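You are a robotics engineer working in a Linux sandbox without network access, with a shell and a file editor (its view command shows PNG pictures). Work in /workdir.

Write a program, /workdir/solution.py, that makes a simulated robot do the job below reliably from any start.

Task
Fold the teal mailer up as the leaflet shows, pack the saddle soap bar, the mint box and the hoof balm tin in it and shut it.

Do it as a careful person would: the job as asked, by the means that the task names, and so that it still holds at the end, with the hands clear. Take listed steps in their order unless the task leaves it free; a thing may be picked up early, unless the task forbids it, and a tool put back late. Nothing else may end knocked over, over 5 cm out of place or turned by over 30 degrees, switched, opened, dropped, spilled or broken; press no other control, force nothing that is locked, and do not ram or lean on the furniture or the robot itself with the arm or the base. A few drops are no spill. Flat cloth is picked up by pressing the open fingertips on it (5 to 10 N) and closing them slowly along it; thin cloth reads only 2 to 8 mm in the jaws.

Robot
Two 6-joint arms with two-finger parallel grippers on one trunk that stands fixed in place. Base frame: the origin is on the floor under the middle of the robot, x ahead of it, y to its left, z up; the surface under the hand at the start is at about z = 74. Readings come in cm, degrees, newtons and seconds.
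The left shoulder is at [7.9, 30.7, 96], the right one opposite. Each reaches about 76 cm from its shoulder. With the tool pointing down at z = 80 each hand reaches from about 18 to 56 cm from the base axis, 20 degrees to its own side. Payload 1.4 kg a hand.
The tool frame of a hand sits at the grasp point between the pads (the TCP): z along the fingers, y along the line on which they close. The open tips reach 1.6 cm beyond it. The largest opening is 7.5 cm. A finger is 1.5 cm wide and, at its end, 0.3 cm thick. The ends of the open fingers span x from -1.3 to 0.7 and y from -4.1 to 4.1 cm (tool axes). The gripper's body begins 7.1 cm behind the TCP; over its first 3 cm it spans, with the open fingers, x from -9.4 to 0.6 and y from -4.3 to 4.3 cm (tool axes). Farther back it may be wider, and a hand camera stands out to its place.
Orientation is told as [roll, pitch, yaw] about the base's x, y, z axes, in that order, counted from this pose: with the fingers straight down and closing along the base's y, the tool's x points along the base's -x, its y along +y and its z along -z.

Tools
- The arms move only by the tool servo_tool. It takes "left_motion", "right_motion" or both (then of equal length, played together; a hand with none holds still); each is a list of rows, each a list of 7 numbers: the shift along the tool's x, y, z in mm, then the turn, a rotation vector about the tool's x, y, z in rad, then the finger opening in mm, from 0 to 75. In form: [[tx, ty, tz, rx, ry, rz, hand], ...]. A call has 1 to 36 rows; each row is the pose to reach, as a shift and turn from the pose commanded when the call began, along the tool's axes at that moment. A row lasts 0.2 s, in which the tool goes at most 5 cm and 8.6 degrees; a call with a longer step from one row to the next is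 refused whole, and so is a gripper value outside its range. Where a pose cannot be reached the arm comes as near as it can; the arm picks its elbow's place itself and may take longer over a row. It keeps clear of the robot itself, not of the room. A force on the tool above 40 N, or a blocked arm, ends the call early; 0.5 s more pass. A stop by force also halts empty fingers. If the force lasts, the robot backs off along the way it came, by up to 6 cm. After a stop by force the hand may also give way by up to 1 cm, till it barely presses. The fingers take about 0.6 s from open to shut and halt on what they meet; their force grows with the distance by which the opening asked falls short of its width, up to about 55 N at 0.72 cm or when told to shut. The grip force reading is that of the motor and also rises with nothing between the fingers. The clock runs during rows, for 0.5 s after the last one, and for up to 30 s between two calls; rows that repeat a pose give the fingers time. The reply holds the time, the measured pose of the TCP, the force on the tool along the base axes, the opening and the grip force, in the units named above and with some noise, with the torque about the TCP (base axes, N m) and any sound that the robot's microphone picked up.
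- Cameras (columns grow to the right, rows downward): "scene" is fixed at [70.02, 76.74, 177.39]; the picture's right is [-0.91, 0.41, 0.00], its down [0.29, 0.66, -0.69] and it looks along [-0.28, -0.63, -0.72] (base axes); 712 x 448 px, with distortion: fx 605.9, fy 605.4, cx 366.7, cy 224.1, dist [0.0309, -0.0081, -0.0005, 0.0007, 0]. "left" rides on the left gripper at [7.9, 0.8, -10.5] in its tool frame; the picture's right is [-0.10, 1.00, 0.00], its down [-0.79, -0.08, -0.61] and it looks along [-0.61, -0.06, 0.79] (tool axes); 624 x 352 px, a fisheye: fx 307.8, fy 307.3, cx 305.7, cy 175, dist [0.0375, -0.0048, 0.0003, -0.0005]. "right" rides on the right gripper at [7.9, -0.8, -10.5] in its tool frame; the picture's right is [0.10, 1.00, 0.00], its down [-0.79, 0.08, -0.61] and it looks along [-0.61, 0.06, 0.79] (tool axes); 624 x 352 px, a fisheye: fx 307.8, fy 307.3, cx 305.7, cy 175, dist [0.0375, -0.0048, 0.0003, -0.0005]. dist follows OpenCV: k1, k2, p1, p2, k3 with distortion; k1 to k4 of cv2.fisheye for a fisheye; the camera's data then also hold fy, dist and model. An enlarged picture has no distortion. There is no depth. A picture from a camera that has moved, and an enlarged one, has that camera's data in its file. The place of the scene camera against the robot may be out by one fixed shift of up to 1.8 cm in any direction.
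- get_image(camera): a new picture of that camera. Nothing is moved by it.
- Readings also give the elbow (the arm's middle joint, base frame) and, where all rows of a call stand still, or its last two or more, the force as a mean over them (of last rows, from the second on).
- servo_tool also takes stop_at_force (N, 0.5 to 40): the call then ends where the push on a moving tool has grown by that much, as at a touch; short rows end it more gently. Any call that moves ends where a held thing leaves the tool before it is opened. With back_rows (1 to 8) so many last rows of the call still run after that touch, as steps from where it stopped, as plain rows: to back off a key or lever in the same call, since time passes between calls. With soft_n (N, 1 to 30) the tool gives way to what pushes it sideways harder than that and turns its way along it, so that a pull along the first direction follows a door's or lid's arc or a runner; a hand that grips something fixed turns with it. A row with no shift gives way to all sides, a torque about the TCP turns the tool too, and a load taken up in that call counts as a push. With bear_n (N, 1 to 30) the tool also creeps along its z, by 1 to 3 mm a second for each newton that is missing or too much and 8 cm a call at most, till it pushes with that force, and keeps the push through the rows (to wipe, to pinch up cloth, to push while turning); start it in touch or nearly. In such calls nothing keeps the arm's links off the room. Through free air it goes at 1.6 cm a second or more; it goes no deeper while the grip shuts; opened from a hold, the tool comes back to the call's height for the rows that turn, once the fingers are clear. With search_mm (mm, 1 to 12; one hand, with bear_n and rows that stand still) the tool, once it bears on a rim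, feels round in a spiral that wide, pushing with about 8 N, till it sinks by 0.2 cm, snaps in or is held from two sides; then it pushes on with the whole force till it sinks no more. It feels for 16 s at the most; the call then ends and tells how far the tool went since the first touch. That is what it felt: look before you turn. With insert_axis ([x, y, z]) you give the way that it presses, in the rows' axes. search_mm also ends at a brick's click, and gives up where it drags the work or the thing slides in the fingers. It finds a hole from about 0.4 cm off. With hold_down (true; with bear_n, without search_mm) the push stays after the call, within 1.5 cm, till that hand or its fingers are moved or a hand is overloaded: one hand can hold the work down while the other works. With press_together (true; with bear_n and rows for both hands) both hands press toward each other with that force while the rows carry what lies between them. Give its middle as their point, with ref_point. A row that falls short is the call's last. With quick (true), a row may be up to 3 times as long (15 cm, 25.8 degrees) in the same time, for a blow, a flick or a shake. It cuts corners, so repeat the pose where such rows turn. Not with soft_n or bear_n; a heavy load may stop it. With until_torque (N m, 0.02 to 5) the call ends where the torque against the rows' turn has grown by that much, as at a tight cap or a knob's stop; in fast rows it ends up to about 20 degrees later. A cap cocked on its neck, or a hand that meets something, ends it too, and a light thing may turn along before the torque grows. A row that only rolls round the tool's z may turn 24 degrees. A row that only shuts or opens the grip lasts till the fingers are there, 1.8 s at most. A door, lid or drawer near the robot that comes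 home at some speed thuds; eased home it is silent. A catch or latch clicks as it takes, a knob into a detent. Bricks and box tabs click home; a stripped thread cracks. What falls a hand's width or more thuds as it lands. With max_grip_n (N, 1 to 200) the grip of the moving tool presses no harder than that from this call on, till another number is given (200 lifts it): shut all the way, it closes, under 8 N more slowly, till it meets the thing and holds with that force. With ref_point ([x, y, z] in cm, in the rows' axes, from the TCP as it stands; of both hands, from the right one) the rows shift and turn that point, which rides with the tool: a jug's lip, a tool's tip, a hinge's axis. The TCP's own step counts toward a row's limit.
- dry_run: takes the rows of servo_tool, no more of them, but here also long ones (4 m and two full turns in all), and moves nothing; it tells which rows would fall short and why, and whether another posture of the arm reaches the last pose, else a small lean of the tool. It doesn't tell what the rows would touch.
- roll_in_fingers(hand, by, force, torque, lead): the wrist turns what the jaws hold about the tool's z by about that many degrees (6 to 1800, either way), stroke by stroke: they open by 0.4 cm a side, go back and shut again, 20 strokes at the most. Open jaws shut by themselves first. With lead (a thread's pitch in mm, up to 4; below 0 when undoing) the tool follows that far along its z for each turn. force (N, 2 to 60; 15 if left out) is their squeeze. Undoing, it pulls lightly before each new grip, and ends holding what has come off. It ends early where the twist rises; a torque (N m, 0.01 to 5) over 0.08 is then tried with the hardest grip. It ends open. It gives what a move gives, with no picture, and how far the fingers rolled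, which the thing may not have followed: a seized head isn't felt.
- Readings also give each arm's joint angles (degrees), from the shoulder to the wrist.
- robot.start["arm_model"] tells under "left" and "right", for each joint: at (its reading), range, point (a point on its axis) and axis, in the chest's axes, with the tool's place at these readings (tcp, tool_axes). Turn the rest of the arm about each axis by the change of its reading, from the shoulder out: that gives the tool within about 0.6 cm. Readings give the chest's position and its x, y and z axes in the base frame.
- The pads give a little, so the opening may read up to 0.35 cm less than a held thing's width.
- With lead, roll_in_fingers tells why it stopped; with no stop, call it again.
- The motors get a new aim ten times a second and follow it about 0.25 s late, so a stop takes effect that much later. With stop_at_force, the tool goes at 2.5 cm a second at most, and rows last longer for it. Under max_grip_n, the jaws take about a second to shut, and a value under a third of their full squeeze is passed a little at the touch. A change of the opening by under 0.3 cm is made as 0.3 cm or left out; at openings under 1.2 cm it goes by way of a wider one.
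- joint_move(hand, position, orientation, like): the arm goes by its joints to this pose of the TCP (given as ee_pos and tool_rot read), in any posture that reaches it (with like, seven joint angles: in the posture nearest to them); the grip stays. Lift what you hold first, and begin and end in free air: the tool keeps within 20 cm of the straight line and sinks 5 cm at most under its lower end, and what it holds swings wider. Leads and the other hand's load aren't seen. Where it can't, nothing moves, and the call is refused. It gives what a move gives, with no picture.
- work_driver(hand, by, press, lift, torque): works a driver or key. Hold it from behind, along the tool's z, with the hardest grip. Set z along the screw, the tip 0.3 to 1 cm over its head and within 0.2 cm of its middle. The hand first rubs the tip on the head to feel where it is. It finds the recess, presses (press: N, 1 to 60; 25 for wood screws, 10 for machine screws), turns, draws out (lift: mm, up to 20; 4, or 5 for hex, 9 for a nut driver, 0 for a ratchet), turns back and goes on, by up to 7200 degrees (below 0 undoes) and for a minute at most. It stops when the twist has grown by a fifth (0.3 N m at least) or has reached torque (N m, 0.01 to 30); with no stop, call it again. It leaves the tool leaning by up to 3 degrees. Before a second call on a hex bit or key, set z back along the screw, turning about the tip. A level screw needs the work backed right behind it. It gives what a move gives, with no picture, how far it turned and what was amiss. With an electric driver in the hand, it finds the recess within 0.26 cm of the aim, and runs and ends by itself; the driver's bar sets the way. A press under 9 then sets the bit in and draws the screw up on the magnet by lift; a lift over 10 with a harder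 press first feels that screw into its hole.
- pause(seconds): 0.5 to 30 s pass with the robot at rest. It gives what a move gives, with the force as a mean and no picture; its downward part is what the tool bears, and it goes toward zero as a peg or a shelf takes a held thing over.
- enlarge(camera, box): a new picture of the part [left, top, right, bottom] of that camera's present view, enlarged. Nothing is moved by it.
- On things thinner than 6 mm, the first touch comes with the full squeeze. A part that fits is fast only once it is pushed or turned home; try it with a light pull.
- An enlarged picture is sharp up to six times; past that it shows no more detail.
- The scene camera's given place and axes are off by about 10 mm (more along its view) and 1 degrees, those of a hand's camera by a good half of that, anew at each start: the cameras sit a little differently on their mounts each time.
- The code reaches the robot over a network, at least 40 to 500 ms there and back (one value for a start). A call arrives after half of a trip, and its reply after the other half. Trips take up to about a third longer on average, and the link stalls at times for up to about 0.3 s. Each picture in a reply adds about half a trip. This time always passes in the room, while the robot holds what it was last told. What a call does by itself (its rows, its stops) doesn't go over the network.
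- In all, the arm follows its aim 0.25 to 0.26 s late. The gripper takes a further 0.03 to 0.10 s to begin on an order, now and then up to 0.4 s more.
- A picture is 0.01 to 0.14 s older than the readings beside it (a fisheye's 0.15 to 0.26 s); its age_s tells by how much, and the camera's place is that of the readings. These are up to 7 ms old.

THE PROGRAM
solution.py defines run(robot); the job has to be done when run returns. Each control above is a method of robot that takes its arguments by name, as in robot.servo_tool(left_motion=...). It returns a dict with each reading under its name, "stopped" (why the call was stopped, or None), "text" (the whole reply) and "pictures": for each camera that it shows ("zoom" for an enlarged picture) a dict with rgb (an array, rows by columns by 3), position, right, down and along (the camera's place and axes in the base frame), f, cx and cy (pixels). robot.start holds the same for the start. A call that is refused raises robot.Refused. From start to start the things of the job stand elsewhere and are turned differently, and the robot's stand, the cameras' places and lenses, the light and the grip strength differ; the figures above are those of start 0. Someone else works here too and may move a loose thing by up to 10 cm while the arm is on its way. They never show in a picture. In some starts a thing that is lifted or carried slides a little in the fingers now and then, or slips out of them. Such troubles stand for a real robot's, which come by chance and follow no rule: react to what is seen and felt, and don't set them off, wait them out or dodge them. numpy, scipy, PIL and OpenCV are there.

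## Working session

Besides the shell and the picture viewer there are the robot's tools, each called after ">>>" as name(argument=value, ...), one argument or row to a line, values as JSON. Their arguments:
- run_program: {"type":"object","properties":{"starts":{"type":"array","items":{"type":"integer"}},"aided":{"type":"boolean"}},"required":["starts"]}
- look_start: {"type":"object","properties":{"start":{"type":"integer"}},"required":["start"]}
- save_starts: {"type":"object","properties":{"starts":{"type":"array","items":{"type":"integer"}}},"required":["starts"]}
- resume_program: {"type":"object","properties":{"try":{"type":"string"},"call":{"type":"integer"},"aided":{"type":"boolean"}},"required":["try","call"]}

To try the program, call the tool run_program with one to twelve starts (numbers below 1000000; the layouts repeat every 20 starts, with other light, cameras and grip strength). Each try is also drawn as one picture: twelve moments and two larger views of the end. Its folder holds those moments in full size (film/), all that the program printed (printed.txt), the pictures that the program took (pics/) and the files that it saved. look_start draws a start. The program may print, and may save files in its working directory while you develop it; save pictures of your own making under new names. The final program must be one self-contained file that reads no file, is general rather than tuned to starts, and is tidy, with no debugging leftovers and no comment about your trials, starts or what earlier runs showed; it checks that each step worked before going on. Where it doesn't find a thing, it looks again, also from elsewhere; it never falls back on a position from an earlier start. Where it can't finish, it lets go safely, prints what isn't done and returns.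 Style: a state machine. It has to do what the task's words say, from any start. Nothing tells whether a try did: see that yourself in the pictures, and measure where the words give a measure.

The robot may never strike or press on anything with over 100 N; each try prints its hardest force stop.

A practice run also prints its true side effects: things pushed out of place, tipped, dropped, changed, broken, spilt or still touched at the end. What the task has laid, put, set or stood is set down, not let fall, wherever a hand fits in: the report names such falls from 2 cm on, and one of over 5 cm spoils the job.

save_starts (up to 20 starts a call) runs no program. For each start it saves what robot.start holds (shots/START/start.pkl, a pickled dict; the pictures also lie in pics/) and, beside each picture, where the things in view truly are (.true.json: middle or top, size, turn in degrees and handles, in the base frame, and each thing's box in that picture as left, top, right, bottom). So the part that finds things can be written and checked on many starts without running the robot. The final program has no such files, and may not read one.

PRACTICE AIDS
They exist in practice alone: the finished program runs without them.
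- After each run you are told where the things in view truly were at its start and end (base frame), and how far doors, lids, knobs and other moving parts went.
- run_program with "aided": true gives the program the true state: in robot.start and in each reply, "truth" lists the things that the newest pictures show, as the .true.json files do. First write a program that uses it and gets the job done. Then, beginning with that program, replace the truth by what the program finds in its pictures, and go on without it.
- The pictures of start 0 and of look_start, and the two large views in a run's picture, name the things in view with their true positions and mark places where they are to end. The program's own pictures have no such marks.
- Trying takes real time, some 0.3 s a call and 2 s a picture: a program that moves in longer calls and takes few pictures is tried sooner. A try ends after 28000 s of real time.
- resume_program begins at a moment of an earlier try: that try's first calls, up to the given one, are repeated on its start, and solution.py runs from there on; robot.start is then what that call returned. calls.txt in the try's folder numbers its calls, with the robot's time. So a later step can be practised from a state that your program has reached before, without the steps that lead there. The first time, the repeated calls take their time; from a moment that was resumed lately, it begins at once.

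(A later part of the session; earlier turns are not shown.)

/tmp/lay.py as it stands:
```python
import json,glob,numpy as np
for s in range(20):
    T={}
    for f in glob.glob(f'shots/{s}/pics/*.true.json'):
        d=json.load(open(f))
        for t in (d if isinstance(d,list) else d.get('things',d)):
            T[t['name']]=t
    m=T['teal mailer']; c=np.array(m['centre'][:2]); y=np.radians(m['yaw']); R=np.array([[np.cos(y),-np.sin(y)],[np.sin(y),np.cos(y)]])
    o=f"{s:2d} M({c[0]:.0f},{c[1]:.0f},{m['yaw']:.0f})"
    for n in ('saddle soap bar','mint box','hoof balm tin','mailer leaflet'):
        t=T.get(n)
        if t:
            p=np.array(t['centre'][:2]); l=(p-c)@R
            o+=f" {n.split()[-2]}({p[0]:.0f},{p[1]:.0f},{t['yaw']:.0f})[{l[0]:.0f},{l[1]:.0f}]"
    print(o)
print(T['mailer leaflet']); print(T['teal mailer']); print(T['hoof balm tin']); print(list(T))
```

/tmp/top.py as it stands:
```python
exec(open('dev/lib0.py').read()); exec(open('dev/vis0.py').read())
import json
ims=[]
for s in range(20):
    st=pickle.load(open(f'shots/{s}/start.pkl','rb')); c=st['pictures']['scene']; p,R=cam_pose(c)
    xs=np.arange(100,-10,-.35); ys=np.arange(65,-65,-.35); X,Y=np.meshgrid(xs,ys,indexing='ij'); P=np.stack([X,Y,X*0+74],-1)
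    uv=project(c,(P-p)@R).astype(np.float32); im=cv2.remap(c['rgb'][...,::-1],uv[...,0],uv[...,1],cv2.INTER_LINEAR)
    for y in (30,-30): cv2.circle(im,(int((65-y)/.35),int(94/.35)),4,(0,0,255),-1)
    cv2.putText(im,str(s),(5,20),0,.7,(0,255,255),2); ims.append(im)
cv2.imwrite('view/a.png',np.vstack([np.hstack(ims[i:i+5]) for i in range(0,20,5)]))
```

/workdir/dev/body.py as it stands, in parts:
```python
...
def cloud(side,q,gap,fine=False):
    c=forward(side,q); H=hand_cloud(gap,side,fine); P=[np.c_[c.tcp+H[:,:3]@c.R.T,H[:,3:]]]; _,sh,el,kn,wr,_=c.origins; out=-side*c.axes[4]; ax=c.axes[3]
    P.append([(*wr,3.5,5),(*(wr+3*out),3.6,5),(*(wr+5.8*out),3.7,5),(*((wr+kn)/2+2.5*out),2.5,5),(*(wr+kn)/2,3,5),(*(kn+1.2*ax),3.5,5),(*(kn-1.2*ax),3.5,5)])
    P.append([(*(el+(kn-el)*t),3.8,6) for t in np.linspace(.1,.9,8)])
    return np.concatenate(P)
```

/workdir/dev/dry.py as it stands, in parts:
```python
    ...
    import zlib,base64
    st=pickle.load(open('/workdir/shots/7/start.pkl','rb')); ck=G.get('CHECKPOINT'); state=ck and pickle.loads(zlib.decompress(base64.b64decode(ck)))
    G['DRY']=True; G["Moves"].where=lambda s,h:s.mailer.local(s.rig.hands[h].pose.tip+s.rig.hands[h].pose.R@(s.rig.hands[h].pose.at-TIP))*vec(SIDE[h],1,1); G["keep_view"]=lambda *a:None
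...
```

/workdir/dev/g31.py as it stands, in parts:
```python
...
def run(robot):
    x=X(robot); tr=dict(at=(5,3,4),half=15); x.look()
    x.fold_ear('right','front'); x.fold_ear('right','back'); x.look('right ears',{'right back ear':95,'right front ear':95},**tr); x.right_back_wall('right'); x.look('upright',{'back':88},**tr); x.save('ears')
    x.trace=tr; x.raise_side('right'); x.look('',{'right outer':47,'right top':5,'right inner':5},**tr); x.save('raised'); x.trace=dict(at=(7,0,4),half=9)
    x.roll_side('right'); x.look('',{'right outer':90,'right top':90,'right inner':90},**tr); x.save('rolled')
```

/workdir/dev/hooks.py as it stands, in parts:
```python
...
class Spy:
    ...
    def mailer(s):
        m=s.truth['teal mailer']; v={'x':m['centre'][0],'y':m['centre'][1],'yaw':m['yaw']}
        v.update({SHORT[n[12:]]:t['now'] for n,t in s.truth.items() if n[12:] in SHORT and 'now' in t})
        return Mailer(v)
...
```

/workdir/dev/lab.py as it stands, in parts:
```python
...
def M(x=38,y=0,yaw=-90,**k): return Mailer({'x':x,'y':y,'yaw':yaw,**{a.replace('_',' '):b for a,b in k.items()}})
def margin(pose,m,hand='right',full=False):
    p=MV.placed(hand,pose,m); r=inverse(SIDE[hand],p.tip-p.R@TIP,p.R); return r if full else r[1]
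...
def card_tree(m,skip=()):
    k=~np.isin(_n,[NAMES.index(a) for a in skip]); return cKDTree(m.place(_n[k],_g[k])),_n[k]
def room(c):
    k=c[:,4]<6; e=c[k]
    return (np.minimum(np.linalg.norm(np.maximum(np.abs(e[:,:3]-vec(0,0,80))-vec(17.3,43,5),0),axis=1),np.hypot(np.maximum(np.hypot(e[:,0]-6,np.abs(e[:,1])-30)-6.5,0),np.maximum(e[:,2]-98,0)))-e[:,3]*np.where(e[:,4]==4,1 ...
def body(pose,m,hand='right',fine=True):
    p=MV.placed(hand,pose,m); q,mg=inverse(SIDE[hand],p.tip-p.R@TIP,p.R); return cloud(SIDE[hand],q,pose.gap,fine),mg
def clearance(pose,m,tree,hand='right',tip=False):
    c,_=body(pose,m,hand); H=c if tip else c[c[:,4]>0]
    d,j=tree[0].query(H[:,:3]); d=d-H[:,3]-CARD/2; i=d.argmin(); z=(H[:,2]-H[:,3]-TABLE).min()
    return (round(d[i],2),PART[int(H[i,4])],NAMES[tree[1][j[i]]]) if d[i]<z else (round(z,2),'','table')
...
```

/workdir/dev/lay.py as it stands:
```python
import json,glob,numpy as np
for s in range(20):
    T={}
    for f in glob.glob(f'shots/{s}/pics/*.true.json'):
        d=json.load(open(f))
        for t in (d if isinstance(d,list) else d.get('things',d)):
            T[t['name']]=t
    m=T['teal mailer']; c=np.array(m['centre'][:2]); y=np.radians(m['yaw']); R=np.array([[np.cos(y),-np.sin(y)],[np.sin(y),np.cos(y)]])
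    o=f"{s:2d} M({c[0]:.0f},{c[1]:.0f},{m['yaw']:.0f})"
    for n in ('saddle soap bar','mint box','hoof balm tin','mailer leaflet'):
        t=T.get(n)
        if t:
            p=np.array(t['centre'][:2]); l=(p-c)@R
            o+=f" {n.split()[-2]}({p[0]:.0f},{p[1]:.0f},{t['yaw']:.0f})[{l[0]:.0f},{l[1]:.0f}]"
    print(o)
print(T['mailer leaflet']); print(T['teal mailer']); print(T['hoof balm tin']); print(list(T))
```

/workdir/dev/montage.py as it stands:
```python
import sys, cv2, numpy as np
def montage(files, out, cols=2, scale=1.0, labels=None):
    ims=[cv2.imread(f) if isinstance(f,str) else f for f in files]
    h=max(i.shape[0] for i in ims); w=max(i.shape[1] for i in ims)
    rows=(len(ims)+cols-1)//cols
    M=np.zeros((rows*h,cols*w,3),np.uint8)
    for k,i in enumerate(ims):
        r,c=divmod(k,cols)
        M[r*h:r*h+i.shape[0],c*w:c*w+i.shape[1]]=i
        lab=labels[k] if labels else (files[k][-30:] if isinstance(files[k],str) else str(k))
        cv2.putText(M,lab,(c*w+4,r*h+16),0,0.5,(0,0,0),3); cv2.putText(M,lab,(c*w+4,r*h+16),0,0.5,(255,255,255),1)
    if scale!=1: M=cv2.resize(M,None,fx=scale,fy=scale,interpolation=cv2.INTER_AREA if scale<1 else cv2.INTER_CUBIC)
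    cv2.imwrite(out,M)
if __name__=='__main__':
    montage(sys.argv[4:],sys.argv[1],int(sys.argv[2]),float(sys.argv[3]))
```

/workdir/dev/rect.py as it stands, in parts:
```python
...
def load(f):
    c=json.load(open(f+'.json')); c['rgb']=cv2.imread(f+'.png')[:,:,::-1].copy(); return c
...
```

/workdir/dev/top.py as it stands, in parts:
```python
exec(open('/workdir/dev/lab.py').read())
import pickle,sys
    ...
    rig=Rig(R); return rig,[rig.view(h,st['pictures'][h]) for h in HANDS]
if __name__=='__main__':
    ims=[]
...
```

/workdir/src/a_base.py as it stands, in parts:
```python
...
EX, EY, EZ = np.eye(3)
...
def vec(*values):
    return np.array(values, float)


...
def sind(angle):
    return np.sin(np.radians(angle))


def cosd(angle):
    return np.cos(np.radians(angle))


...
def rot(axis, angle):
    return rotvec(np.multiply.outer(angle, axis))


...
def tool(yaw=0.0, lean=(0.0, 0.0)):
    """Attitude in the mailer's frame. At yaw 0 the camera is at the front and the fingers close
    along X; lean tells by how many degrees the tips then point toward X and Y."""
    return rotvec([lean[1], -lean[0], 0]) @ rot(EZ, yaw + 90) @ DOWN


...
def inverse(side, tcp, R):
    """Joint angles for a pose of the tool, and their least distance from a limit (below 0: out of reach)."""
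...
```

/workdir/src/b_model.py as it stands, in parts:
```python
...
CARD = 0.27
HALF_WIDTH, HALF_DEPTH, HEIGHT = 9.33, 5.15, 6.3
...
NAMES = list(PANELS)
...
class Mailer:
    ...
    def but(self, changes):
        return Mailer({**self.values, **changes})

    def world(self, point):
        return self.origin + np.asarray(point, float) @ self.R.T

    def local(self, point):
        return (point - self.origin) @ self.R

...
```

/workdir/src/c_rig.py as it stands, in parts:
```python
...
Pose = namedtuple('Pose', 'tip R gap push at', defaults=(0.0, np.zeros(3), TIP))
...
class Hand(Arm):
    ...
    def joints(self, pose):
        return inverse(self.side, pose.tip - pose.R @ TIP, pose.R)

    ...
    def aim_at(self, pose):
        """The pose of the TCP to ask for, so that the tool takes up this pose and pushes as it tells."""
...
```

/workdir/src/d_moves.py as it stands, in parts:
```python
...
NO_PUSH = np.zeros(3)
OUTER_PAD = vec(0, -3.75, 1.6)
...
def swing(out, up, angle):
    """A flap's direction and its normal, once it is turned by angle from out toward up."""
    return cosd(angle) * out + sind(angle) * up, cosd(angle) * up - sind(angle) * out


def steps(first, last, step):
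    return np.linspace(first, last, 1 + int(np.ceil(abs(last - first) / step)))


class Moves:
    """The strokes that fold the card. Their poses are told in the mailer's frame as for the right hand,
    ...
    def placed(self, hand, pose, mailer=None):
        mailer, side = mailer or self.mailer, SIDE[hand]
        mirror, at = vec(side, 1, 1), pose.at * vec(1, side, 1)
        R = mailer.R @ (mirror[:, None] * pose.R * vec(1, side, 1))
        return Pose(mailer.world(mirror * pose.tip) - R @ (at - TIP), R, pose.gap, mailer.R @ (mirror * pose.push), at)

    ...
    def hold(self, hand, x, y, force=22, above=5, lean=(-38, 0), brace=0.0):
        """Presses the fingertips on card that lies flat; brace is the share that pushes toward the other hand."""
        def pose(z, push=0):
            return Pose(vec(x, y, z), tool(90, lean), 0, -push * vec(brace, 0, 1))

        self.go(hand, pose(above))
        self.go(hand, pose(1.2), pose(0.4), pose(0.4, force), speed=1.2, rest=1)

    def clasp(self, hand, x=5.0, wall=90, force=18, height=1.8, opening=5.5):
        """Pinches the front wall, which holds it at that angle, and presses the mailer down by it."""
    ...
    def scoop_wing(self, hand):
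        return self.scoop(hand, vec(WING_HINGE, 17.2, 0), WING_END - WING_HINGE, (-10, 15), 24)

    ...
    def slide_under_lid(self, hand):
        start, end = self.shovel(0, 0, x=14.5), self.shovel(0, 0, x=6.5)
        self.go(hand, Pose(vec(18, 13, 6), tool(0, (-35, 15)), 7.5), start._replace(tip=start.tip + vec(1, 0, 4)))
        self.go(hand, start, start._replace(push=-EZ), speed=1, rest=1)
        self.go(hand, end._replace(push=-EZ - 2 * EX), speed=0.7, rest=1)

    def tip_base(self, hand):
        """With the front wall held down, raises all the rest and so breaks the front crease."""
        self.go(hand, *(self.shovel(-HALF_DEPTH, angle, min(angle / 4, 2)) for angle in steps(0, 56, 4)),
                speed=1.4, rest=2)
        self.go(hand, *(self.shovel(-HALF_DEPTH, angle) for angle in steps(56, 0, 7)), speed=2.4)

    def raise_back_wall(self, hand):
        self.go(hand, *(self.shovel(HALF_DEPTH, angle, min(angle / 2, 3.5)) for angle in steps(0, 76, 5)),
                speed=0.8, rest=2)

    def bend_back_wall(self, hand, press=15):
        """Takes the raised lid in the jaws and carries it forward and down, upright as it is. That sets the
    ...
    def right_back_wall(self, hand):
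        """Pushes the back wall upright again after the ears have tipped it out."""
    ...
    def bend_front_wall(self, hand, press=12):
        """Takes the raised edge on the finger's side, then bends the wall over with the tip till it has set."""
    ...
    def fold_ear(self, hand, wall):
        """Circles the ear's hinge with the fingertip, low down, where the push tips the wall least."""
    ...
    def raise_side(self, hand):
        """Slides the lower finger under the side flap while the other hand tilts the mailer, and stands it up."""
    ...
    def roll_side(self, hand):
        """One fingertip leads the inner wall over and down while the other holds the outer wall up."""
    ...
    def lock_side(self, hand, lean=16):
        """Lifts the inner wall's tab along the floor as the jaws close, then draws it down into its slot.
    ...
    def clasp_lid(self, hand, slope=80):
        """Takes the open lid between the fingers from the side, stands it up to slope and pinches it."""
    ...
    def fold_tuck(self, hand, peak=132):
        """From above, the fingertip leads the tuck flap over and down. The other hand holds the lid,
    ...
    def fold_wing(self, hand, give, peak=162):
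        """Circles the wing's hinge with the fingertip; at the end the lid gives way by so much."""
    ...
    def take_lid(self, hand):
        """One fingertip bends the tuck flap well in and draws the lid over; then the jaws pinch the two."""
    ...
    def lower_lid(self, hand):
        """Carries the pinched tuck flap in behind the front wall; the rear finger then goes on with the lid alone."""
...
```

View /workdir/view/a.png

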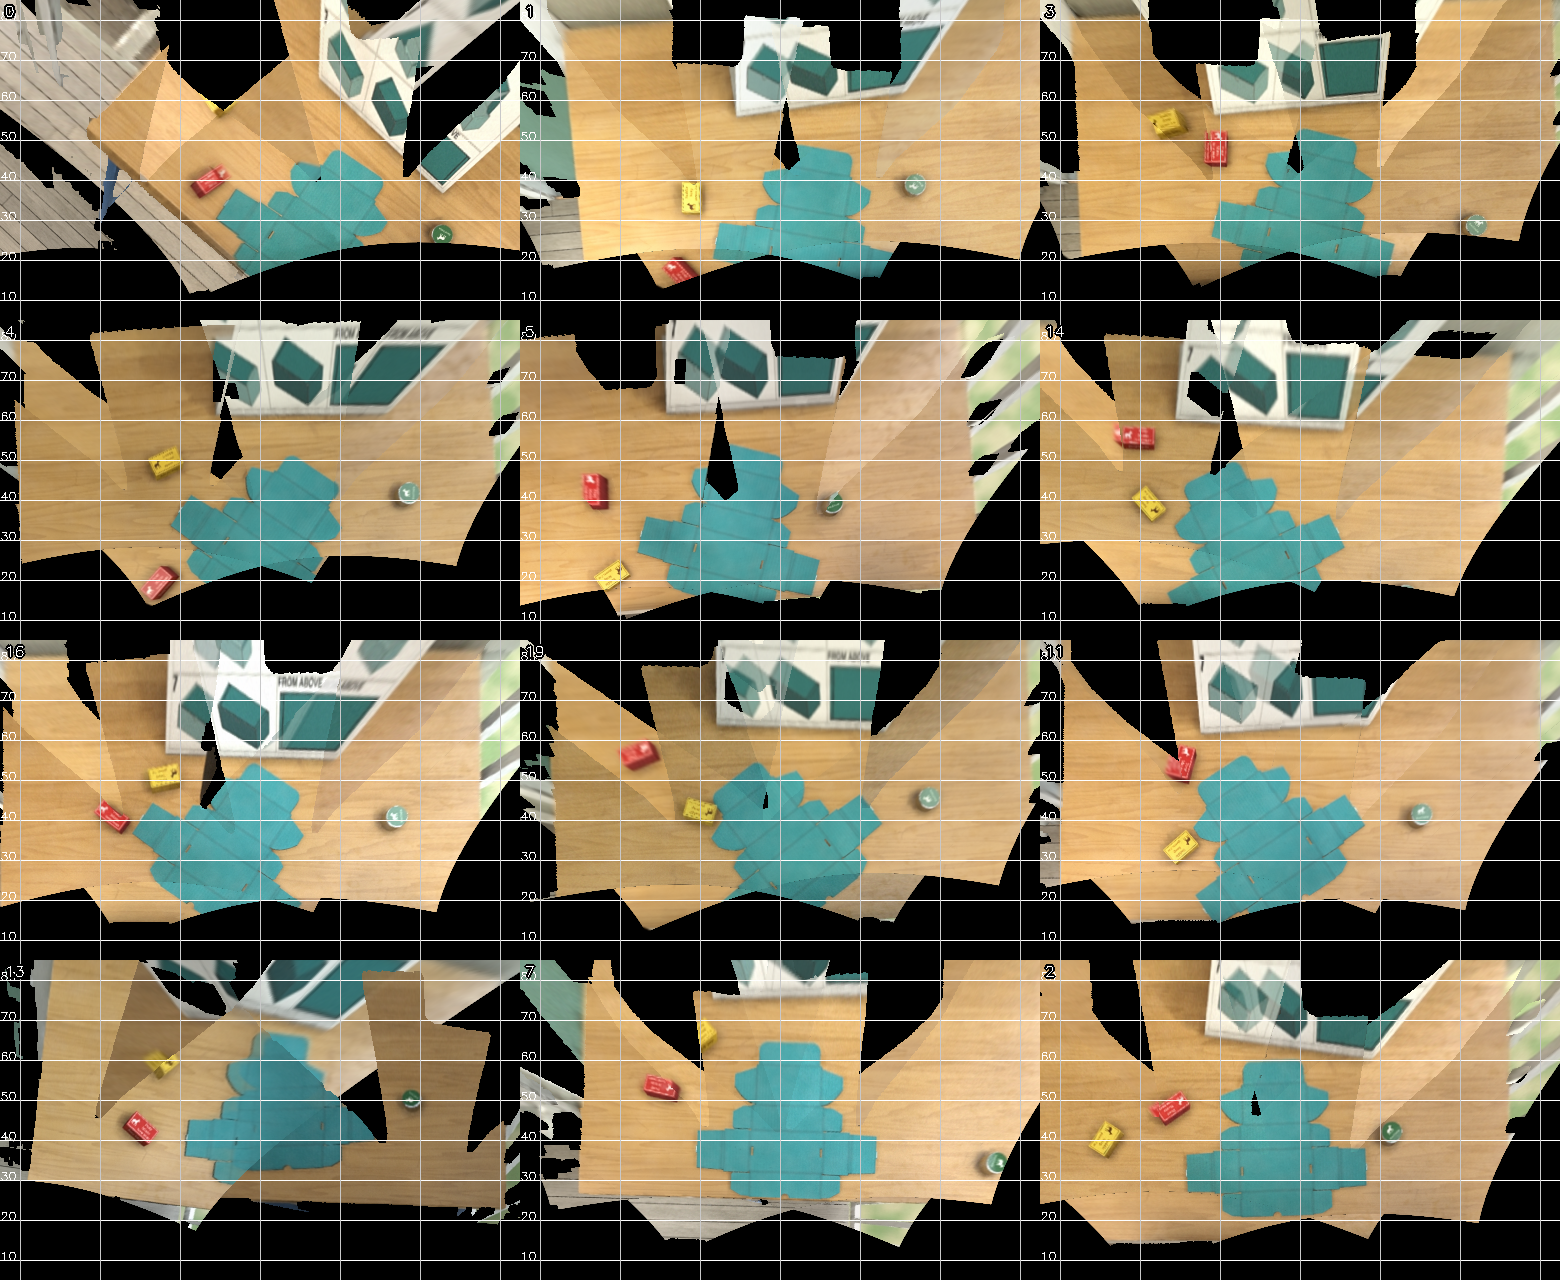

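```bash
cd /workdir
cat > dev/range.py <<'EOF'
"""Worst reach margin and platform clearance of each stroke over mailer places."""
exec(open('/workdir/dev/lab.py').read())
import pickle,copy,sys
st=pickle.load(open('/workdir/shots/7/start.pkl','rb'))
class Rb: start=st
class Dry(Rig):
    def play(s,steps,**o):
        for h,ps in steps.items():
            a=s.hands[h]
            for p in ps[::2]+ps[-1:]:
                q,mg=a.joints(p); aim=a.aim_at(p)
                if s.on: s.reach=min(s.reach,mg); s.room=min(s.room,room(cloud(a.side,q,p.gap)),room(cloud(a.side,inverse(a.side,*aim[:2])[0],p.gap)))
    def move(s,paths,**o):
        if s.fresh:
            for h,p in paths.items(): s.hands[h].pose=p[0]
            s.fresh=False
        super().move(paths,**o)
    def wait(s,t=0): pass
    def at(s,h): return s.hands[h].pose
def trial(m,f):
    r=Dry(Rb); r.on=r.fresh=True; r.reach=r.room=99; mv=Moves(r,m); f(mv); return r.reach,r.room
A=dict(hold1=lambda x:x.hold('left',7,15.5,21,3,(-33,8),.2),wing=lambda x:x.scoop_wing('right'),slide=lambda x:x.slide_under_lid('right'),hold2=lambda x:x.hold('left',2,-7.4,22,2.5,(-30,0)),tip=lambda x:x.tip_base('right'),
 hold3=lambda x:x.hold('left',5.5,-1.5,25,4,(-38,12)),raiseb=lambda x:x.raise_back_wall('right'),bendb=lambda x:x.bend_back_wall('right'))
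def w(x,**k): x.mailer=x.mailer.but({a.replace('_',' '):b for a,b in k.items()}); return x
B=dict(hold4=lambda x:x.hold('left',5.5,1.8,25,3),front=lambda x:w(x,front=18).bend_front_wall('right'),clasp=lambda x:x.clasp('right'),fear=lambda x:w(x,front=87).fold_ear('right','front'),bear=lambda x:w(x,back=87,right_back_ear=-34).fold_ear('right','back'),rback=lambda x:w(x,back=80).right_back_wall('right'),
 side=lambda x:(setattr(x,'tilt',lambda h:x.rig.hands[h].pose),setattr(x.rig.hands['left'],'pose',x.placed('left',Pose(vec(20,0,15),tool()))),x.raise_side('right')),roll=lambda x:x.roll_side('right'),lock=lambda x:x.lock_side('right'),
 clid=lambda x:w(x,back=90,lid=-41).clasp_lid('right'),tuck=lambda x:w(x,back=90,lid=-10).fold_tuck('right'),wing=lambda x:w(x,back=90,lid=-10).fold_wing('right',.7),take=lambda x:w(x,back=90,lid=-8,tuck=80).take_lid('right'),lower=lambda x:x.lower_lid('right'))
if __name__=='__main__':
  for S,places in ((A,[(28,0,-90),(30,0,-90),(33,0,-90),(38,0,-90),(40,0,-90),(30,0,-100),(38,0,-100),(30,0,-80),(30,5,-90),(30,-5,-90),(36,-5,-90),(36,5,-90)]),(B,[(34,0,-90),(36,0,-90),(38,0,-90),(40,0,-90),(42,0,-90),(38,0,-98),(38,0,-82),(38,4,-90),(38,-4,-90)])):
    print(' '*14,' '.join(f'{k:>8}' for k in S))
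    for p in places: print(f'{str(p):14}',' '.join('%3.0f/%4.1f'%trial(M(*p),f) for f in S.values()))
EOF
time python3 dev/range.py
```

```text
                  hold1     wing    slide    hold2      tip    hold3   raiseb    bendb
(28, 0, -90)    59/15.6  53/14.8  20/11.1  32/-2.2  17/ 4.4  20/-1.5 -11/ 0.6  24/ 3.0
(30, 0, -90)    58/17.5  45/16.8  20/13.0  35/-0.4  22/ 5.8  24/ 0.0  -6/ 3.4  24/ 5.1
(33, 0, -90)    49/20.3  34/19.8  20/16.0  40/ 0.3  25/ 8.3  30/ 0.8   1/ 8.2  24/ 8.2
(38, 0, -90)    30/25.0  15/24.7  20/21.0  49/ 5.0  24/12.8  41/ 5.6  11/13.4  23/13.7
(40, 0, -90)    22/26.9   8/26.5  20/23.0  54/ 6.8  24/14.7  45/ 7.4  14/15.3  23/15.9
(30, 0, -100)   46/18.7  59/14.0  23/ 8.7  36/ 0.0  12/ 4.0  29/ 0.2 -19/-1.6  24/ 0.1
(38, 0, -100)   16/26.4  29/22.0  24/16.6  52/ 5.7  26/10.4  47/ 8.2  -0/ 9.3  24/ 8.1
(30, 0, -80)    59/15.2  32/18.9  18/16.4  35/-2.0  19/ 8.2  21/-2.3   8/ 8.2  14/ 9.2
(30, 5, -90)    51/17.6  37/16.8  24/13.0  26/-0.3  23/ 5.8  18/ 0.0  -5/ 4.0  25/ 4.3
(30, -5, -90)   52/17.5  51/16.8  18/13.0  45/-0.3  19/ 5.8  32/ 0.0  -2/ 4.1  11/ 6.2
(36, -5, -90)   30/23.1  28/22.8  18/19.0  55/ 3.1  18/11.0  43/ 3.6  10/11.4  13/12.4
(36, 5, -90)    42/23.2  16/22.7  23/19.0  38/ 3.1  30/11.0  31/ 3.8   7/11.4  24/10.4
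                  hold4    front    clasp     fear     bear    rback     side     roll     lock     clid     tuck     wing     take    lower
(34, 0, -90)    51/ 9.0  19/ 0.0  41/ 5.1  27/-1.4  13/ 3.8  18/11.8  19/ 2.6  24/ 2.4  48/ 1.9  22/14.5  48/13.4  17/ 6.0  39/14.8  26/ 2.6
(36, 0, -90)    55/10.9  22/ 0.0  45/ 7.1  27/ 0.7  18/ 5.8  18/13.8  19/ 4.8  28/ 4.4  52/ 3.8  21/16.5  42/15.3  17/ 7.7  34/16.7  29/ 4.1
(38, 0, -90)    55/12.9  25/ 1.6  50/ 9.0  27/ 2.8  23/ 7.7  18/15.8  19/ 6.8  28/ 6.4  51/ 5.8  18/18.5  36/17.2  17/ 9.5  28/18.5  32/ 5.6
(40, 0, -90)    54/14.8  28/ 3.6  55/11.0  27/ 4.8  18/ 9.6  18/17.8  19/ 8.8  28/ 8.3  47/ 7.8  14/20.5  29/19.0  17/11.3  22/20.4  35/ 7.2
(42, 0, -90)    54/16.7  32/ 5.6  55/12.9  27/ 6.9  10/11.6  13/19.8  19/10.8  28/10.3  41/ 9.7   9/22.5  23/20.7  17/13.2  15/22.3  38/ 9.0
(38, 0, -98)    50/15.2  26/ 0.6  46/ 7.4  27/-0.9  13/ 4.8  18/13.2  20/ 2.6  23/ 3.0  47/ 4.6  22/16.1  43/16.3  18/ 8.0  33/17.7  35/ 5.9
(38, 0, -82)    55/10.6  25/ 2.1  49/ 9.4  27/ 6.1   4/ 9.5   4/18.5  19/ 9.8  26/ 8.4  54/ 7.2  -7/20.4  28/17.1  16/11.0  22/19.3  30/ 5.6
(38, 4, -90)    53/13.2  32/ 1.6  55/ 8.9  27/ 2.8  23/ 7.7  18/15.8  21/ 6.7  31/ 6.3  41/ 5.9  22/18.4  30/17.0  18/ 9.5  21/18.5  40/ 5.6
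(38, -4, -90)   56/12.7  18/ 1.6  45/ 8.4  27/ 2.8  20/ 7.8  18/15.8  19/ 6.8  26/ 6.1  51/ 5.7   5/18.4  40/17.3  17/ 9.5  33/18.6  24/ 5.7
real	0m7.177s
user	0m7.068s
sys	0m0.131s
```

```bash
cd /workdir && cat > /tmp/t1.py <<'EOF'
exec(open('/workdir/dev/lab.py').read())
def shovel(hinge,angle,share,extra,x=6.8,yaw=12):
    along, normal = swing(EY, EZ, angle)
    R = rot(EZ,-extra*angle/76) @ rot(EX, angle*share) @ rot(EZ, -yaw) @ tool(0, (-70 - min(angle / 6, 5), 0))
    return Pose(vec(x, hinge, 0.3) + (13.3 - hinge) * along, R, 7.5, NO_PUSH, OUTER_PAD)
for place in ((29,0,-90),(29,0,-84),(38,0,-90)):
  for share,extra in ((.5,0),(.5,10),(.5,20),(.3,0),(.7,0),(.7,12),(.9,10)):
    o=[]
    for a in (20,40,60,76):
        m=M(*place,back=a,right_wing=15); p=shovel(HALF_DEPTH,a,share,extra); q,mg=margin(p,m,full=True); o.append(f"{mg:4.0f} {clearance(p,m,card_tree(m))} {room(body(p,m)[0]):.0f}")
    print(place,share,extra,q.round(0),' | '.join(o).replace("np.float64","").replace("'",""))
EOF
python3 /tmp/t1.py
```

```text
(29, 0, -90) 0.5 0 [ 13.  42. 153. -96.  32.  45.]   26 ((-0.08), finger, right wing) 11 |   19 ((-0.1), finger, right wing) 9 |    5 ((-0.04), finger, right wing) 7 |   -8 ((-0.08), finger, right wing) 5
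(29, 0, -90) 0.5 10 [  17.   44.  159. -106.   46.   48.]   29 ((-0.09), finger, right wing) 11 |   11 ((-0.09), finger, right wing) 9 |   -4 ((-0.08), finger, right wing) 6 |  -18 ((-0.06), finger, right wing) 3
(29, 0, -90) 0.5 20 [  23.   46.  163. -114.   62.   50.]   25 ((-0.06), finger, right wing) 11 |    5 ((-0.06), finger, right wing) 8 |  -11 ((-0.08), finger, right wing) 4 |  -26 ((-0.03), finger, right wing) 2
(29, 0, -90) 0.3 0 [ 12.  36. 149. -76.  30.  51.]   26 ((-0.06), finger, right wing) 12 |   26 ((-0.11), finger, right wing) 10 |   20 ((-0.08), finger, right wing) 7 |   12 ((-0.05), finger, right wing) 5
(29, 0, -90) 0.7 0 [  14.   51.  155. -117.   33.   39.]   27 ((-0.08), finger, right wing) 11 |    8 ((-0.07), finger, right wing) 9 |  -11 ((-0.08), finger, right wing) 6 |  -29 ((-0.11), finger, right wing) 2
(29, 0, -90) 0.7 12 [  21.   54.  160. -125.   52.   39.]   23 ((-0.03), finger, right wing) 11 |    1 ((-0.05), finger, right wing) 8 |  -19 ((-0.04), finger, right wing) 3 |  -37 ((-0.08), finger, right wing) -0
(29, 0, -90) 0.9 10 [  21.   64.  158. -139.   50.   29.]   19 ((-0.04), finger, right wing) 10 |   -7 ((-0.04), finger, right wing) 7 |  -31 ((-0.05), finger, right wing) 2 |  -51 ((-0.95), camera, right outer) -2
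(29, 0, -84) 0.5 0 [ 13.  41. 147. -88.  26.  43.]   23 ((-0.08), finger, right wing) 13 |   22 ((-0.1), finger, right wing) 11 |   14 ((-0.04), finger, right wing) 9 |   -0 ((-0.08), finger, right wing) 7
(29, 0, -84) 0.5 10 [ 16.  43. 154. -99.  39.  47.]   25 ((-0.09), finger, right wing) 12 |   20 ((-0.09), finger, right wing) 10 |    4 ((-0.08), finger, right wing) 7 |  -11 ((-0.06), finger, right wing) 5
(29, 0, -84) 0.5 20 [  21.   44.  159. -107.   53.   49.]   27 ((-0.06), finger, right wing) 12 |   13 ((-0.06), finger, right wing) 9 |   -4 ((-0.08), finger, right wing) 6 |  -19 ((-0.03), finger, right wing) 3
(29, 0, -84) 0.3 0 [ 12.  36. 143. -66.  25.  47.]   22 ((-0.06), finger, right wing) 13 |   21 ((-0.11), finger, right wing) 11 |   22 ((-0.08), finger, right wing) 9 |   22 ((-0.05), finger, right wing) 7
(29, 0, -84) 0.7 0 [  13.   50.  149. -110.   26.   39.]   23 ((-0.08), finger, right wing) 13 |   17 ((-0.07), finger, right wing) 11 |   -3 ((-0.08), finger, right wing) 8 |  -22 ((-0.11), finger, right wing) 5
(29, 0, -84) 0.7 12 [  18.   52.  156. -118.   43.   39.]   26 ((-0.03), finger, right wing) 12 |    9 ((-0.05), finger, right wing) 10 |  -12 ((-0.04), finger, right wing) 6 |  -30 ((-0.08), finger, right wing) 2
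(29, 0, -84) 0.9 10 [  18.   62.  153. -133.   41.   30.]   26 ((-0.04), finger, right wing) 12 |    0 ((-0.04), finger, right wing) 9 |  -25 ((-0.05), finger, right wing) 4 |  -45 ((-0.95), camera, right outer) 0
(38, 0, -90) 0.5 0 [ 10.  45. 132. -77.  29.  44.]   25 ((-0.08), finger, right wing) 20 |   24 ((-0.1), finger, right wing) 18 |   23 ((-0.04), finger, right wing) 16 |   11 ((-0.08), finger, right wing) 13
(38, 0, -90) 0.5 10 [ 13.  44. 139. -86.  41.  48.]   27 ((-0.09), finger, right wing) 20 |   29 ((-0.09), finger, right wing) 18 |   15 ((-0.08), finger, right wing) 14 |    2 ((-0.06), finger, right wing) 11
(38, 0, -90) 0.5 20 [ 16.  44. 144. -92.  55.  50.]   30 ((-0.06), finger, right wing) 20 |   23 ((-0.06), finger, right wing) 17 |    8 ((-0.08), finger, right wing) 12 |   -4 ((-0.03), finger, right wing) 8
(38, 0, -90) 0.3 0 [  9.  42. 127. -59.  28.  49.]   24 ((-0.06), finger, right wing) 21 |   24 ((-0.11), finger, right wing) 19 |   25 ((-0.08), finger, right wing) 16 |   26 ((-0.05), finger, right wing) 14
(38, 0, -90) 0.7 0 [ 10.  51. 135. -96.  29.  39.]   25 ((-0.08), finger, right wing) 20 |   25 ((-0.07), finger, right wing) 18 |    8 ((-0.08), finger, right wing) 14 |   -8 ((-0.11), finger, right wing) 11
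(38, 0, -90) 0.7 12 [  15.   50.  142. -102.   46.   39.]   28 ((-0.03), finger, right wing) 20 |   19 ((-0.05), finger, right wing) 17 |    1 ((-0.04), finger, right wing) 12 |  -14 ((-0.08), finger, right wing) 8
(38, 0, -90) 0.9 10 [  15.   57.  140. -115.   43.   30.]   28 ((-0.04), finger, right wing) 19 |   12 ((-0.04), finger, right wing) 16 |  -10 ((-0.05), finger, right wing) 11 |  -27 ((-0.95), camera, right outer) 7
```

```bash
cd /workdir && cat > /tmp/t1.py <<'EOF'
exec(open('/workdir/dev/range.py').read().split("if __name__")[0])
def tipped(m,angle):
    k=~np.isin(_n,[NAMES.index(a) for a in ('front','left front ear','right front ear')]); P=m.local(m.place(_n[k],_g[k])); h=vec(0,-HALF_DEPTH,0)
    return cKDTree(m.world((P-h)@rot(EX,angle).T+h)),_n[k]
def worst(m,hand,pose):
    r=Dry(Rb); a=r.hands[hand]; p=MV.placed(hand,pose,m); a.pose=p; a.q=a.joints(p)[0]; aim=a.aim_at(p); o=[]
    for q in (a.q,inverse(a.side,*aim[:2])[0]):
        c=cloud(a.side,q,0); v=[room(c[c[:,4]==k]) for k in range(6)]; o.append(f'{min(v):4.1f} {PART[int(np.argmin(v))]:7}')
    return ' '.join(o)+f' reach {a.joints(p)[1]:.0f}'
for place in ((29,0,-90),(29,0,-86),(39,0,-90)):
    m=M(*place,right_wing=15); T=tipped(m,54)
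    for x,y,yaw,lean in ((2,-7.4,90,(-30,0)),(2,-7.4,90,(-30,-12)),(2,-7.4,90,(-15,-12)),(2,-7.4,100,(-30,-12)),(2,-7.0,90,(-20,-8)),(2,-7.4,90,(-20,-16)),(2,-7.4,80,(-20,-16))):
        p=Pose(vec(x,y,.4),tool(yaw,lean),0,-22*EZ); print(place,x,y,yaw,lean,worst(m,'left',p),clearance(p,m,T,'left'))
    m=M(*place,right_wing=15,back=88,front=19); T=card_tree(m)
    for x,y,yaw,lean in ((5.5,-1.5,90,(-38,12)),(5.5,-1.5,90,(-30,0)),(5.5,-1.,90,(-30,-5)),(5.5,0,90,(-30,0))):
        p=Pose(vec(x,y,.4),tool(yaw,lean),0,-25*EZ); print(place,x,y,yaw,lean,worst(m,'left',p),clearance(p,m,T,'left'))
EOF
python3 /tmp/t1.py | sed 's/np.float64//'
```

```text
(29, 0, -90) 2 -7.4 90 (-30, 0)  0.0 body    -0.6 motor   reach 33 ((1.54), '', 'table')
(29, 0, -90) 2 -7.4 90 (-30, -12)  1.8 body     0.6 body    reach 42 ((0.66), 'body', 'base')
(29, 0, -90) 2 -7.4 90 (-15, -12)  1.9 body     1.7 body    reach 56 ((1.17), 'body', 'base')
(29, 0, -90) 2 -7.4 100 (-30, -12)  1.2 body     0.0 body    reach 40 ((0.2), 'camera', 'left outer')
(29, 0, -90) 2 -7.0 90 (-20, -8)  1.6 body     0.7 body    reach 49 ((1.37), 'body', 'base')
(29, 0, -90) 2 -7.4 90 (-20, -16)  2.5 body     2.5 body    reach 54 ((0.38), 'body', 'base')
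(29, 0, -90) 2 -7.4 80 (-20, -16)  2.5 body     2.7 body    reach 55 ((0.37), 'body', 'back')
(29, 0, -90) 5.5 -1.5 90 (-38, 12)  3.5 body     0.0 body    reach 22 ((0.92), 'finger', 'base')
(29, 0, -90) 5.5 -1.5 90 (-30, 0)  5.9 body     2.3 body    reach 38 ((-0.51), 'wrist', 'tuck')
(29, 0, -90) 5.5 -1.0 90 (-30, -5)  7.1 body     4.4 body    reach 43 ((-2.92), 'wrist', 'tuck')
(29, 0, -90) 5.5 0 90 (-30, 0)  7.4 body     3.7 body    reach 41 ((-2.15), 'wrist', 'tuck')
(29, 0, -86) 2 -7.4 90 (-30, 0)  0.0 body    -1.0 camera  reach 33 ((1.54), '', 'table')
(29, 0, -86) 2 -7.4 90 (-30, -12)  1.3 body     0.0 body    reach 41 ((0.66), 'body', 'base')
(29, 0, -86) 2 -7.4 90 (-15, -12)  1.5 body     1.3 body    reach 56 ((1.17), 'body', 'base')
(29, 0, -86) 2 -7.4 100 (-30, -12)  1.1 body     0.0 body    reach 39 ((0.2), 'camera', 'left outer')
(29, 0, -86) 2 -7.0 90 (-20, -8)  1.2 body     0.2 body    reach 48 ((1.37), 'body', 'base')
(29, 0, -86) 2 -7.4 90 (-20, -16)  2.1 body     1.9 body    reach 53 ((0.38), 'body', 'base')
(29, 0, -86) 2 -7.4 80 (-20, -16)  2.2 body     2.2 body    reach 54 ((0.37), 'body', 'back')
(29, 0, -86) 5.5 -1.5 90 (-38, 12)  2.8 body    -1.0 camera  reach 21 ((0.92), 'finger', 'base')
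(29, 0, -86) 5.5 -1.5 90 (-30, 0)  5.1 body     1.4 body    reach 36 ((-0.12), 'wrist', 'tuck')
(29, 0, -86) 5.5 -1.0 90 (-30, -5)  6.4 body     3.4 body    reach 41 ((-2.55), 'wrist', 'tuck')
(29, 0, -86) 5.5 0 90 (-30, 0)  6.6 body     2.8 body    reach 39 ((-1.78), 'wrist', 'tuck')
(39, 0, -90) 2 -7.4 90 (-30, 0) 10.0 body     6.7 body    reach 52 ((1.54), '', 'table')
(39, 0, -90) 2 -7.4 90 (-30, -12) 11.8 body    10.4 body    reach 57 ((0.66), 'body', 'base')
(39, 0, -90) 2 -7.4 90 (-15, -12) 11.9 body    11.5 body    reach 50 ((1.17), 'body', 'base')
(39, 0, -90) 2 -7.4 100 (-30, -12) 11.0 body     9.2 body    reach 57 ((0.2), 'camera', 'left outer')
(39, 0, -90) 2 -7.0 90 (-20, -8) 11.6 body    10.3 body    reach 60 ((1.37), 'body', 'base')
(39, 0, -90) 2 -7.4 90 (-20, -16) 12.5 body    12.4 body    reach 50 ((0.38), 'body', 'base')
(39, 0, -90) 2 -7.4 80 (-20, -16) 12.5 body    12.7 body    reach 49 ((0.15), 'wrist', 'lid')
(39, 0, -90) 5.5 -1.5 90 (-38, 12) 13.4 body     7.1 body    reach 43 ((0.92), 'finger', 'base')
(39, 0, -90) 5.5 -1.5 90 (-30, 0) 15.9 body    11.8 body    reach 61 ((-1.18), 'wrist', 'tuck')
(39, 0, -90) 5.5 -1.0 90 (-30, -5) 17.1 body    14.1 body    reach 60 ((-3.19), 'wrist', 'tuck')
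(39, 0, -90) 5.5 0 90 (-30, 0) 17.4 body    13.2 body    reach 62 ((-2.64), 'wrist', 'tuck')
```

```bash
cd /workdir && cat > /tmp/t2.py <<'EOF'
exec(open('/tmp/t1.py').read().split("for place in")[0])
import itertools
m=M(29,0,-90,right_wing=15,back=88,front=19); T=card_tree(m,skip=('base',))
for x,y,lean in itertools.product((6,7),(-1.5,0.5),((-30,6),(-36,0),(-36,5),(-25,10))):
    p=Pose(vec(x,y,.4),tool(90,lean),0,-25*EZ); c,_=body(p,m,'left'); H=c[c[:,4]>0]; d,j=T[0].query(H[:,:3]); d=d-H[:,3]-CARD/2
    print(x,y,lean,worst(m,'left',p),round(d.min(),1),PART[int(H[d.argmin(),4])],NAMES[T[1][j[d.argmin()]]])
EOF
python3 /tmp/t2.py
```

```text
6 -1.5 (-30, 6)  4.7 body     0.5 body    reach 32 1.7 wrist tuck
6 -1.5 (-36, 0)  5.9 body     1.8 body    reach 33 0.2 wrist tuck
6 -1.5 (-36, 5)  4.9 body     0.2 body    reach 28 1.8 wrist tuck
6 -1.5 (-25, 10)  3.9 body     0.0 body    reach 33 2.5 finger left outer
6 0.5 (-30, 6)  6.7 body     2.3 body    reach 36 -0.5 wrist tuck
6 0.5 (-36, 0)  7.9 body     3.7 body    reach 37 -1.0 wrist tuck
6 0.5 (-36, 5)  6.9 body     2.0 body    reach 32 0.1 wrist tuck
6 0.5 (-25, 10)  5.9 body     1.7 body    reach 36 1.1 wrist tuck
7 -1.5 (-30, 6)  4.7 body     0.4 body    reach 30 1.6 finger left outer
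7 -1.5 (-36, 0)  5.9 body     1.8 body    reach 31 0.9 wrist tuck
7 -1.5 (-36, 5)  4.9 body     0.2 body    reach 27 1.5 finger left outer
7 -1.5 (-25, 10)  3.9 body     0.0 body    reach 31 1.7 finger left outer
7 0.5 (-30, 6)  6.7 body     2.2 body    reach 34 -0.3 wrist tuck
7 0.5 (-36, 0)  7.9 body     3.7 body    reach 36 0.0 wrist tuck
7 0.5 (-36, 5)  6.9 body     2.0 body    reach 31 0.8 wrist tuck
7 0.5 (-25, 10)  5.9 body     1.6 body    reach 34 1.0 wrist tuck
```

```bash
cd /workdir && python3 dev/montage.py view/a.png 2 1.0 shots/7/pics/000_left.png shots/16/pics/000_right.png shots/9/pics/000_left.png shots/0/pics/000_right.png; ls runs/*/view_*.pkl | wc -l; ls runs/*/view_*.pkl | tail -20; cat runs/017_start7/log.txt | head -20
```

```text
4
runs/024_start7/view_091_back.pkl
runs/024_start7/view_092_back.pkl
runs/025_start7/view_123_walls.pkl
runs/032_start7/view_094_walls.pkl
37.0 -1.5 -92
[447 267 310 278 290 222 282 261 344 430 274 321 278 308 211 236 229 406]
38.512167476165104 -0.6902440877237782 -89.51210113044336 [1.17 0.79 0.9  0.96 0.66 0.72 0.81 1.17 1.19 1.27 0.63 0.86 1.15 0.88 0.55 0.79 1.03 1.13]
[-0.47  0.86 -2.12  1.08  0.67  0.84  0.   -0.04  0.33  0.51  0.49  0.    0.36  0.17 -0.44  0.24  0.21 -0.01]
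[ 0.91  0.75 -1.6  -0.97  0.93 -4.15  0.   -0.04  0.27  0.51  0.22  0.    0.93 -0.11 -0.39 -0.56 -0.03 -0.27]
#41 t0  M(38.3,-1.0,-90) tilt0 
saved cal call 41
  air l tip=[-2.81 -8.29  1.36] e=[ 0.19 -0.29 -0.14] dR=[-0. -0. -1.] g=0.0
     touch l tip=[-2.69 -8.2   0.48] e=[ 0.31 -0.2   0.18] dR=[-0. -1. -1.] g=0.0
  air l tip=[-12.03  -0.04   1.37] e=[-0.03 -0.04 -0.13] dR=[-0. -0.  0.] g=0.0
     touch l tip=[-11.94   0.12   0.36] e=[0.06 0.12 0.06] dR=[ 0. -0.  0.] g=0.0
  air l tip=[-4.08 -0.22  1.36] e=[-0.08 -0.22 -0.14] dR=[-0.  0.  0.] g=0.0
     touch l tip=[-3.94 -0.09  0.74] e=[ 0.06 -0.09  0.44] dR=[ 0. -0.  0.] g=0.0
  air l tip=[-5.09 22.1   1.57] e=[-0.09  0.1   0.07] dR=[ 0. -0. -0.] g=0.0
     touch l tip=[-5.14 21.96  0.67] e=[-0.14 -0.04  0.37] dR=[-0. -0. -0.] g=0.0
  air r tip=[ 2.76 -8.11  1.41] e=[-0.24 -0.11 -0.09] dR=[-0.  1.  0.] g=0.0
     touch r tip=[ 2.8  -8.19  0.37] e=[-0.2  -0.19  0.07] dR=[-0.  1.  0.] g=0.0
  air r tip=[11.82 -0.03  1.46] e=[-0.18 -0.03 -0.04] dR=[ 0.  1. -0.] g=0.0
     touch r tip=[11.85 -0.04  0.16] e=[-0.15 -0.04 -0.14] dR=[ 0.  0. -0.] g=0.0
  air r tip=[ 4.1  -0.09  1.44] e=[ 0.1  -0.09 -0.06] dR=[ 0. -0. -0.] g=0.0
```

View /workdir/view/a.png

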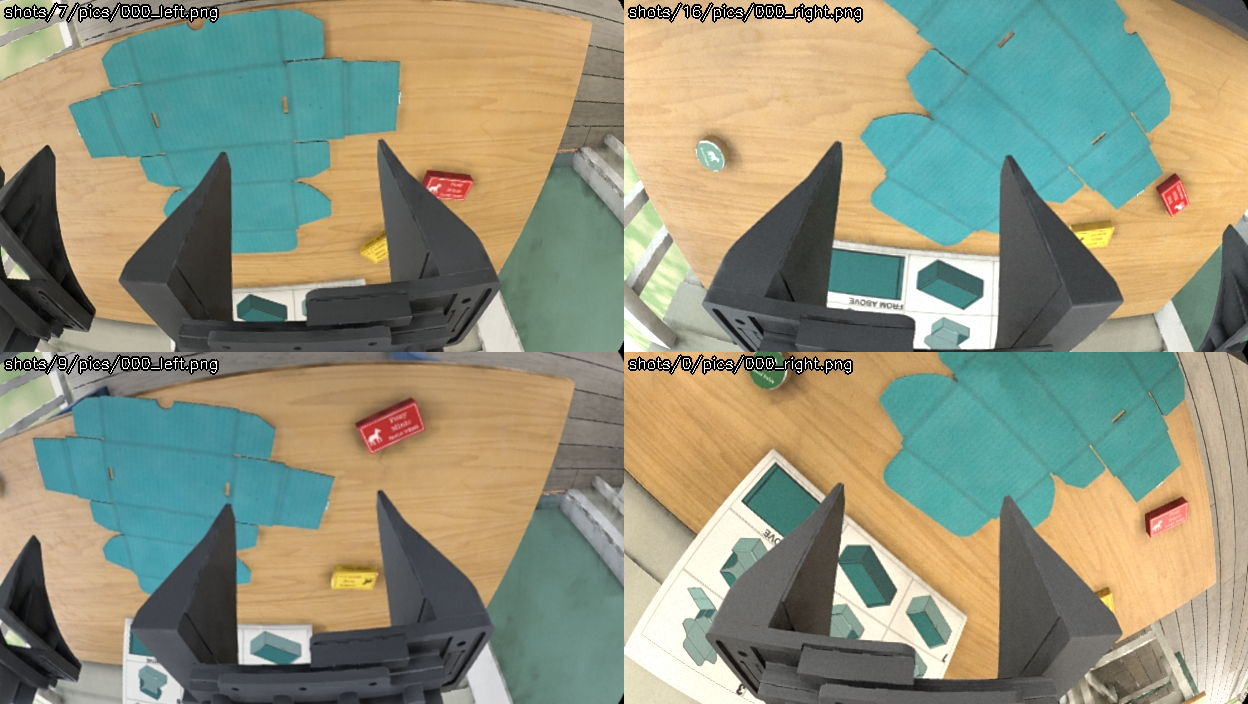

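```bash
cd /workdir && cat > /tmp/t3.py <<'EOF'
exec(open('/workdir/dev/range.py').read().split("if __name__")[0])
from scipy.spatial import ConvexHull
PTS=[]
def play(s,steps,**o):
    for h,ps in steps.items():
        a=s.hands[h]
        for p in ps[::2]+ps[-1:]: PTS.append(cloud(a.side,a.joints(p)[0],p.gap)); a.pose=p
Dry.play=play
for name,S,m in (('A lead',{k:A[k] for k in ('wing','slide','tip','raiseb')},M(33,0,-90)),('A other',{k:A[k] for k in ('hold1','hold2','hold3')},M(33,0,-90)),('B',{**B,'bendb':A['bendb']},M(38,0,-90))):
    PTS.clear()
    for f in S.values(): trial(m,f)
    c=np.concatenate(PTS); c=c[c[:,2]-c[:,3]<100.5]; p=m.local(c[:,:3]); o=[]
    for b in (-90,-60,-40,-20,0,20,40,60,90):
        n=vec(sind(b),cosd(b),0); d=p@n+c[:,3]*1.12-0.5*p[:,2]; i=d.argmax(); o.append(f'{b}:{d[i]:.0f}({p[i,0]:.0f},{p[i,1]:.0f},{p[i,2]:.0f})')
    print(name,' '.join(o))
EOF
python3 /tmp/t3.py
```

```text
A lead -90:-6(6,13,0) -60:1(7,14,0) -40:7(10,18,1) -20:13(10,23,11) 0:20(17,21,2) 20:27(25,21,2) 40:33(31,19,13) 60:34(31,19,13) 90:30(31,14,10)
A other -90:19(-20,15,6) -60:24(-20,15,6) -40:23(-20,15,6) -20:20(-20,15,6) 0:16(-8,16,0) 20:12(-8,16,0) 40:8(-6,16,1) 60:2(-6,16,1) 90:-2(-1,-7,1)
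B -90:19(-19,3,5) -60:17(-19,3,5) -40:14(-19,3,5) -20:10(19,19,2) 0:18(25,20,12) 20:28(34,18,8) 40:35(34,18,8) 60:38(34,18,8) 90:40(41,3,12)
```

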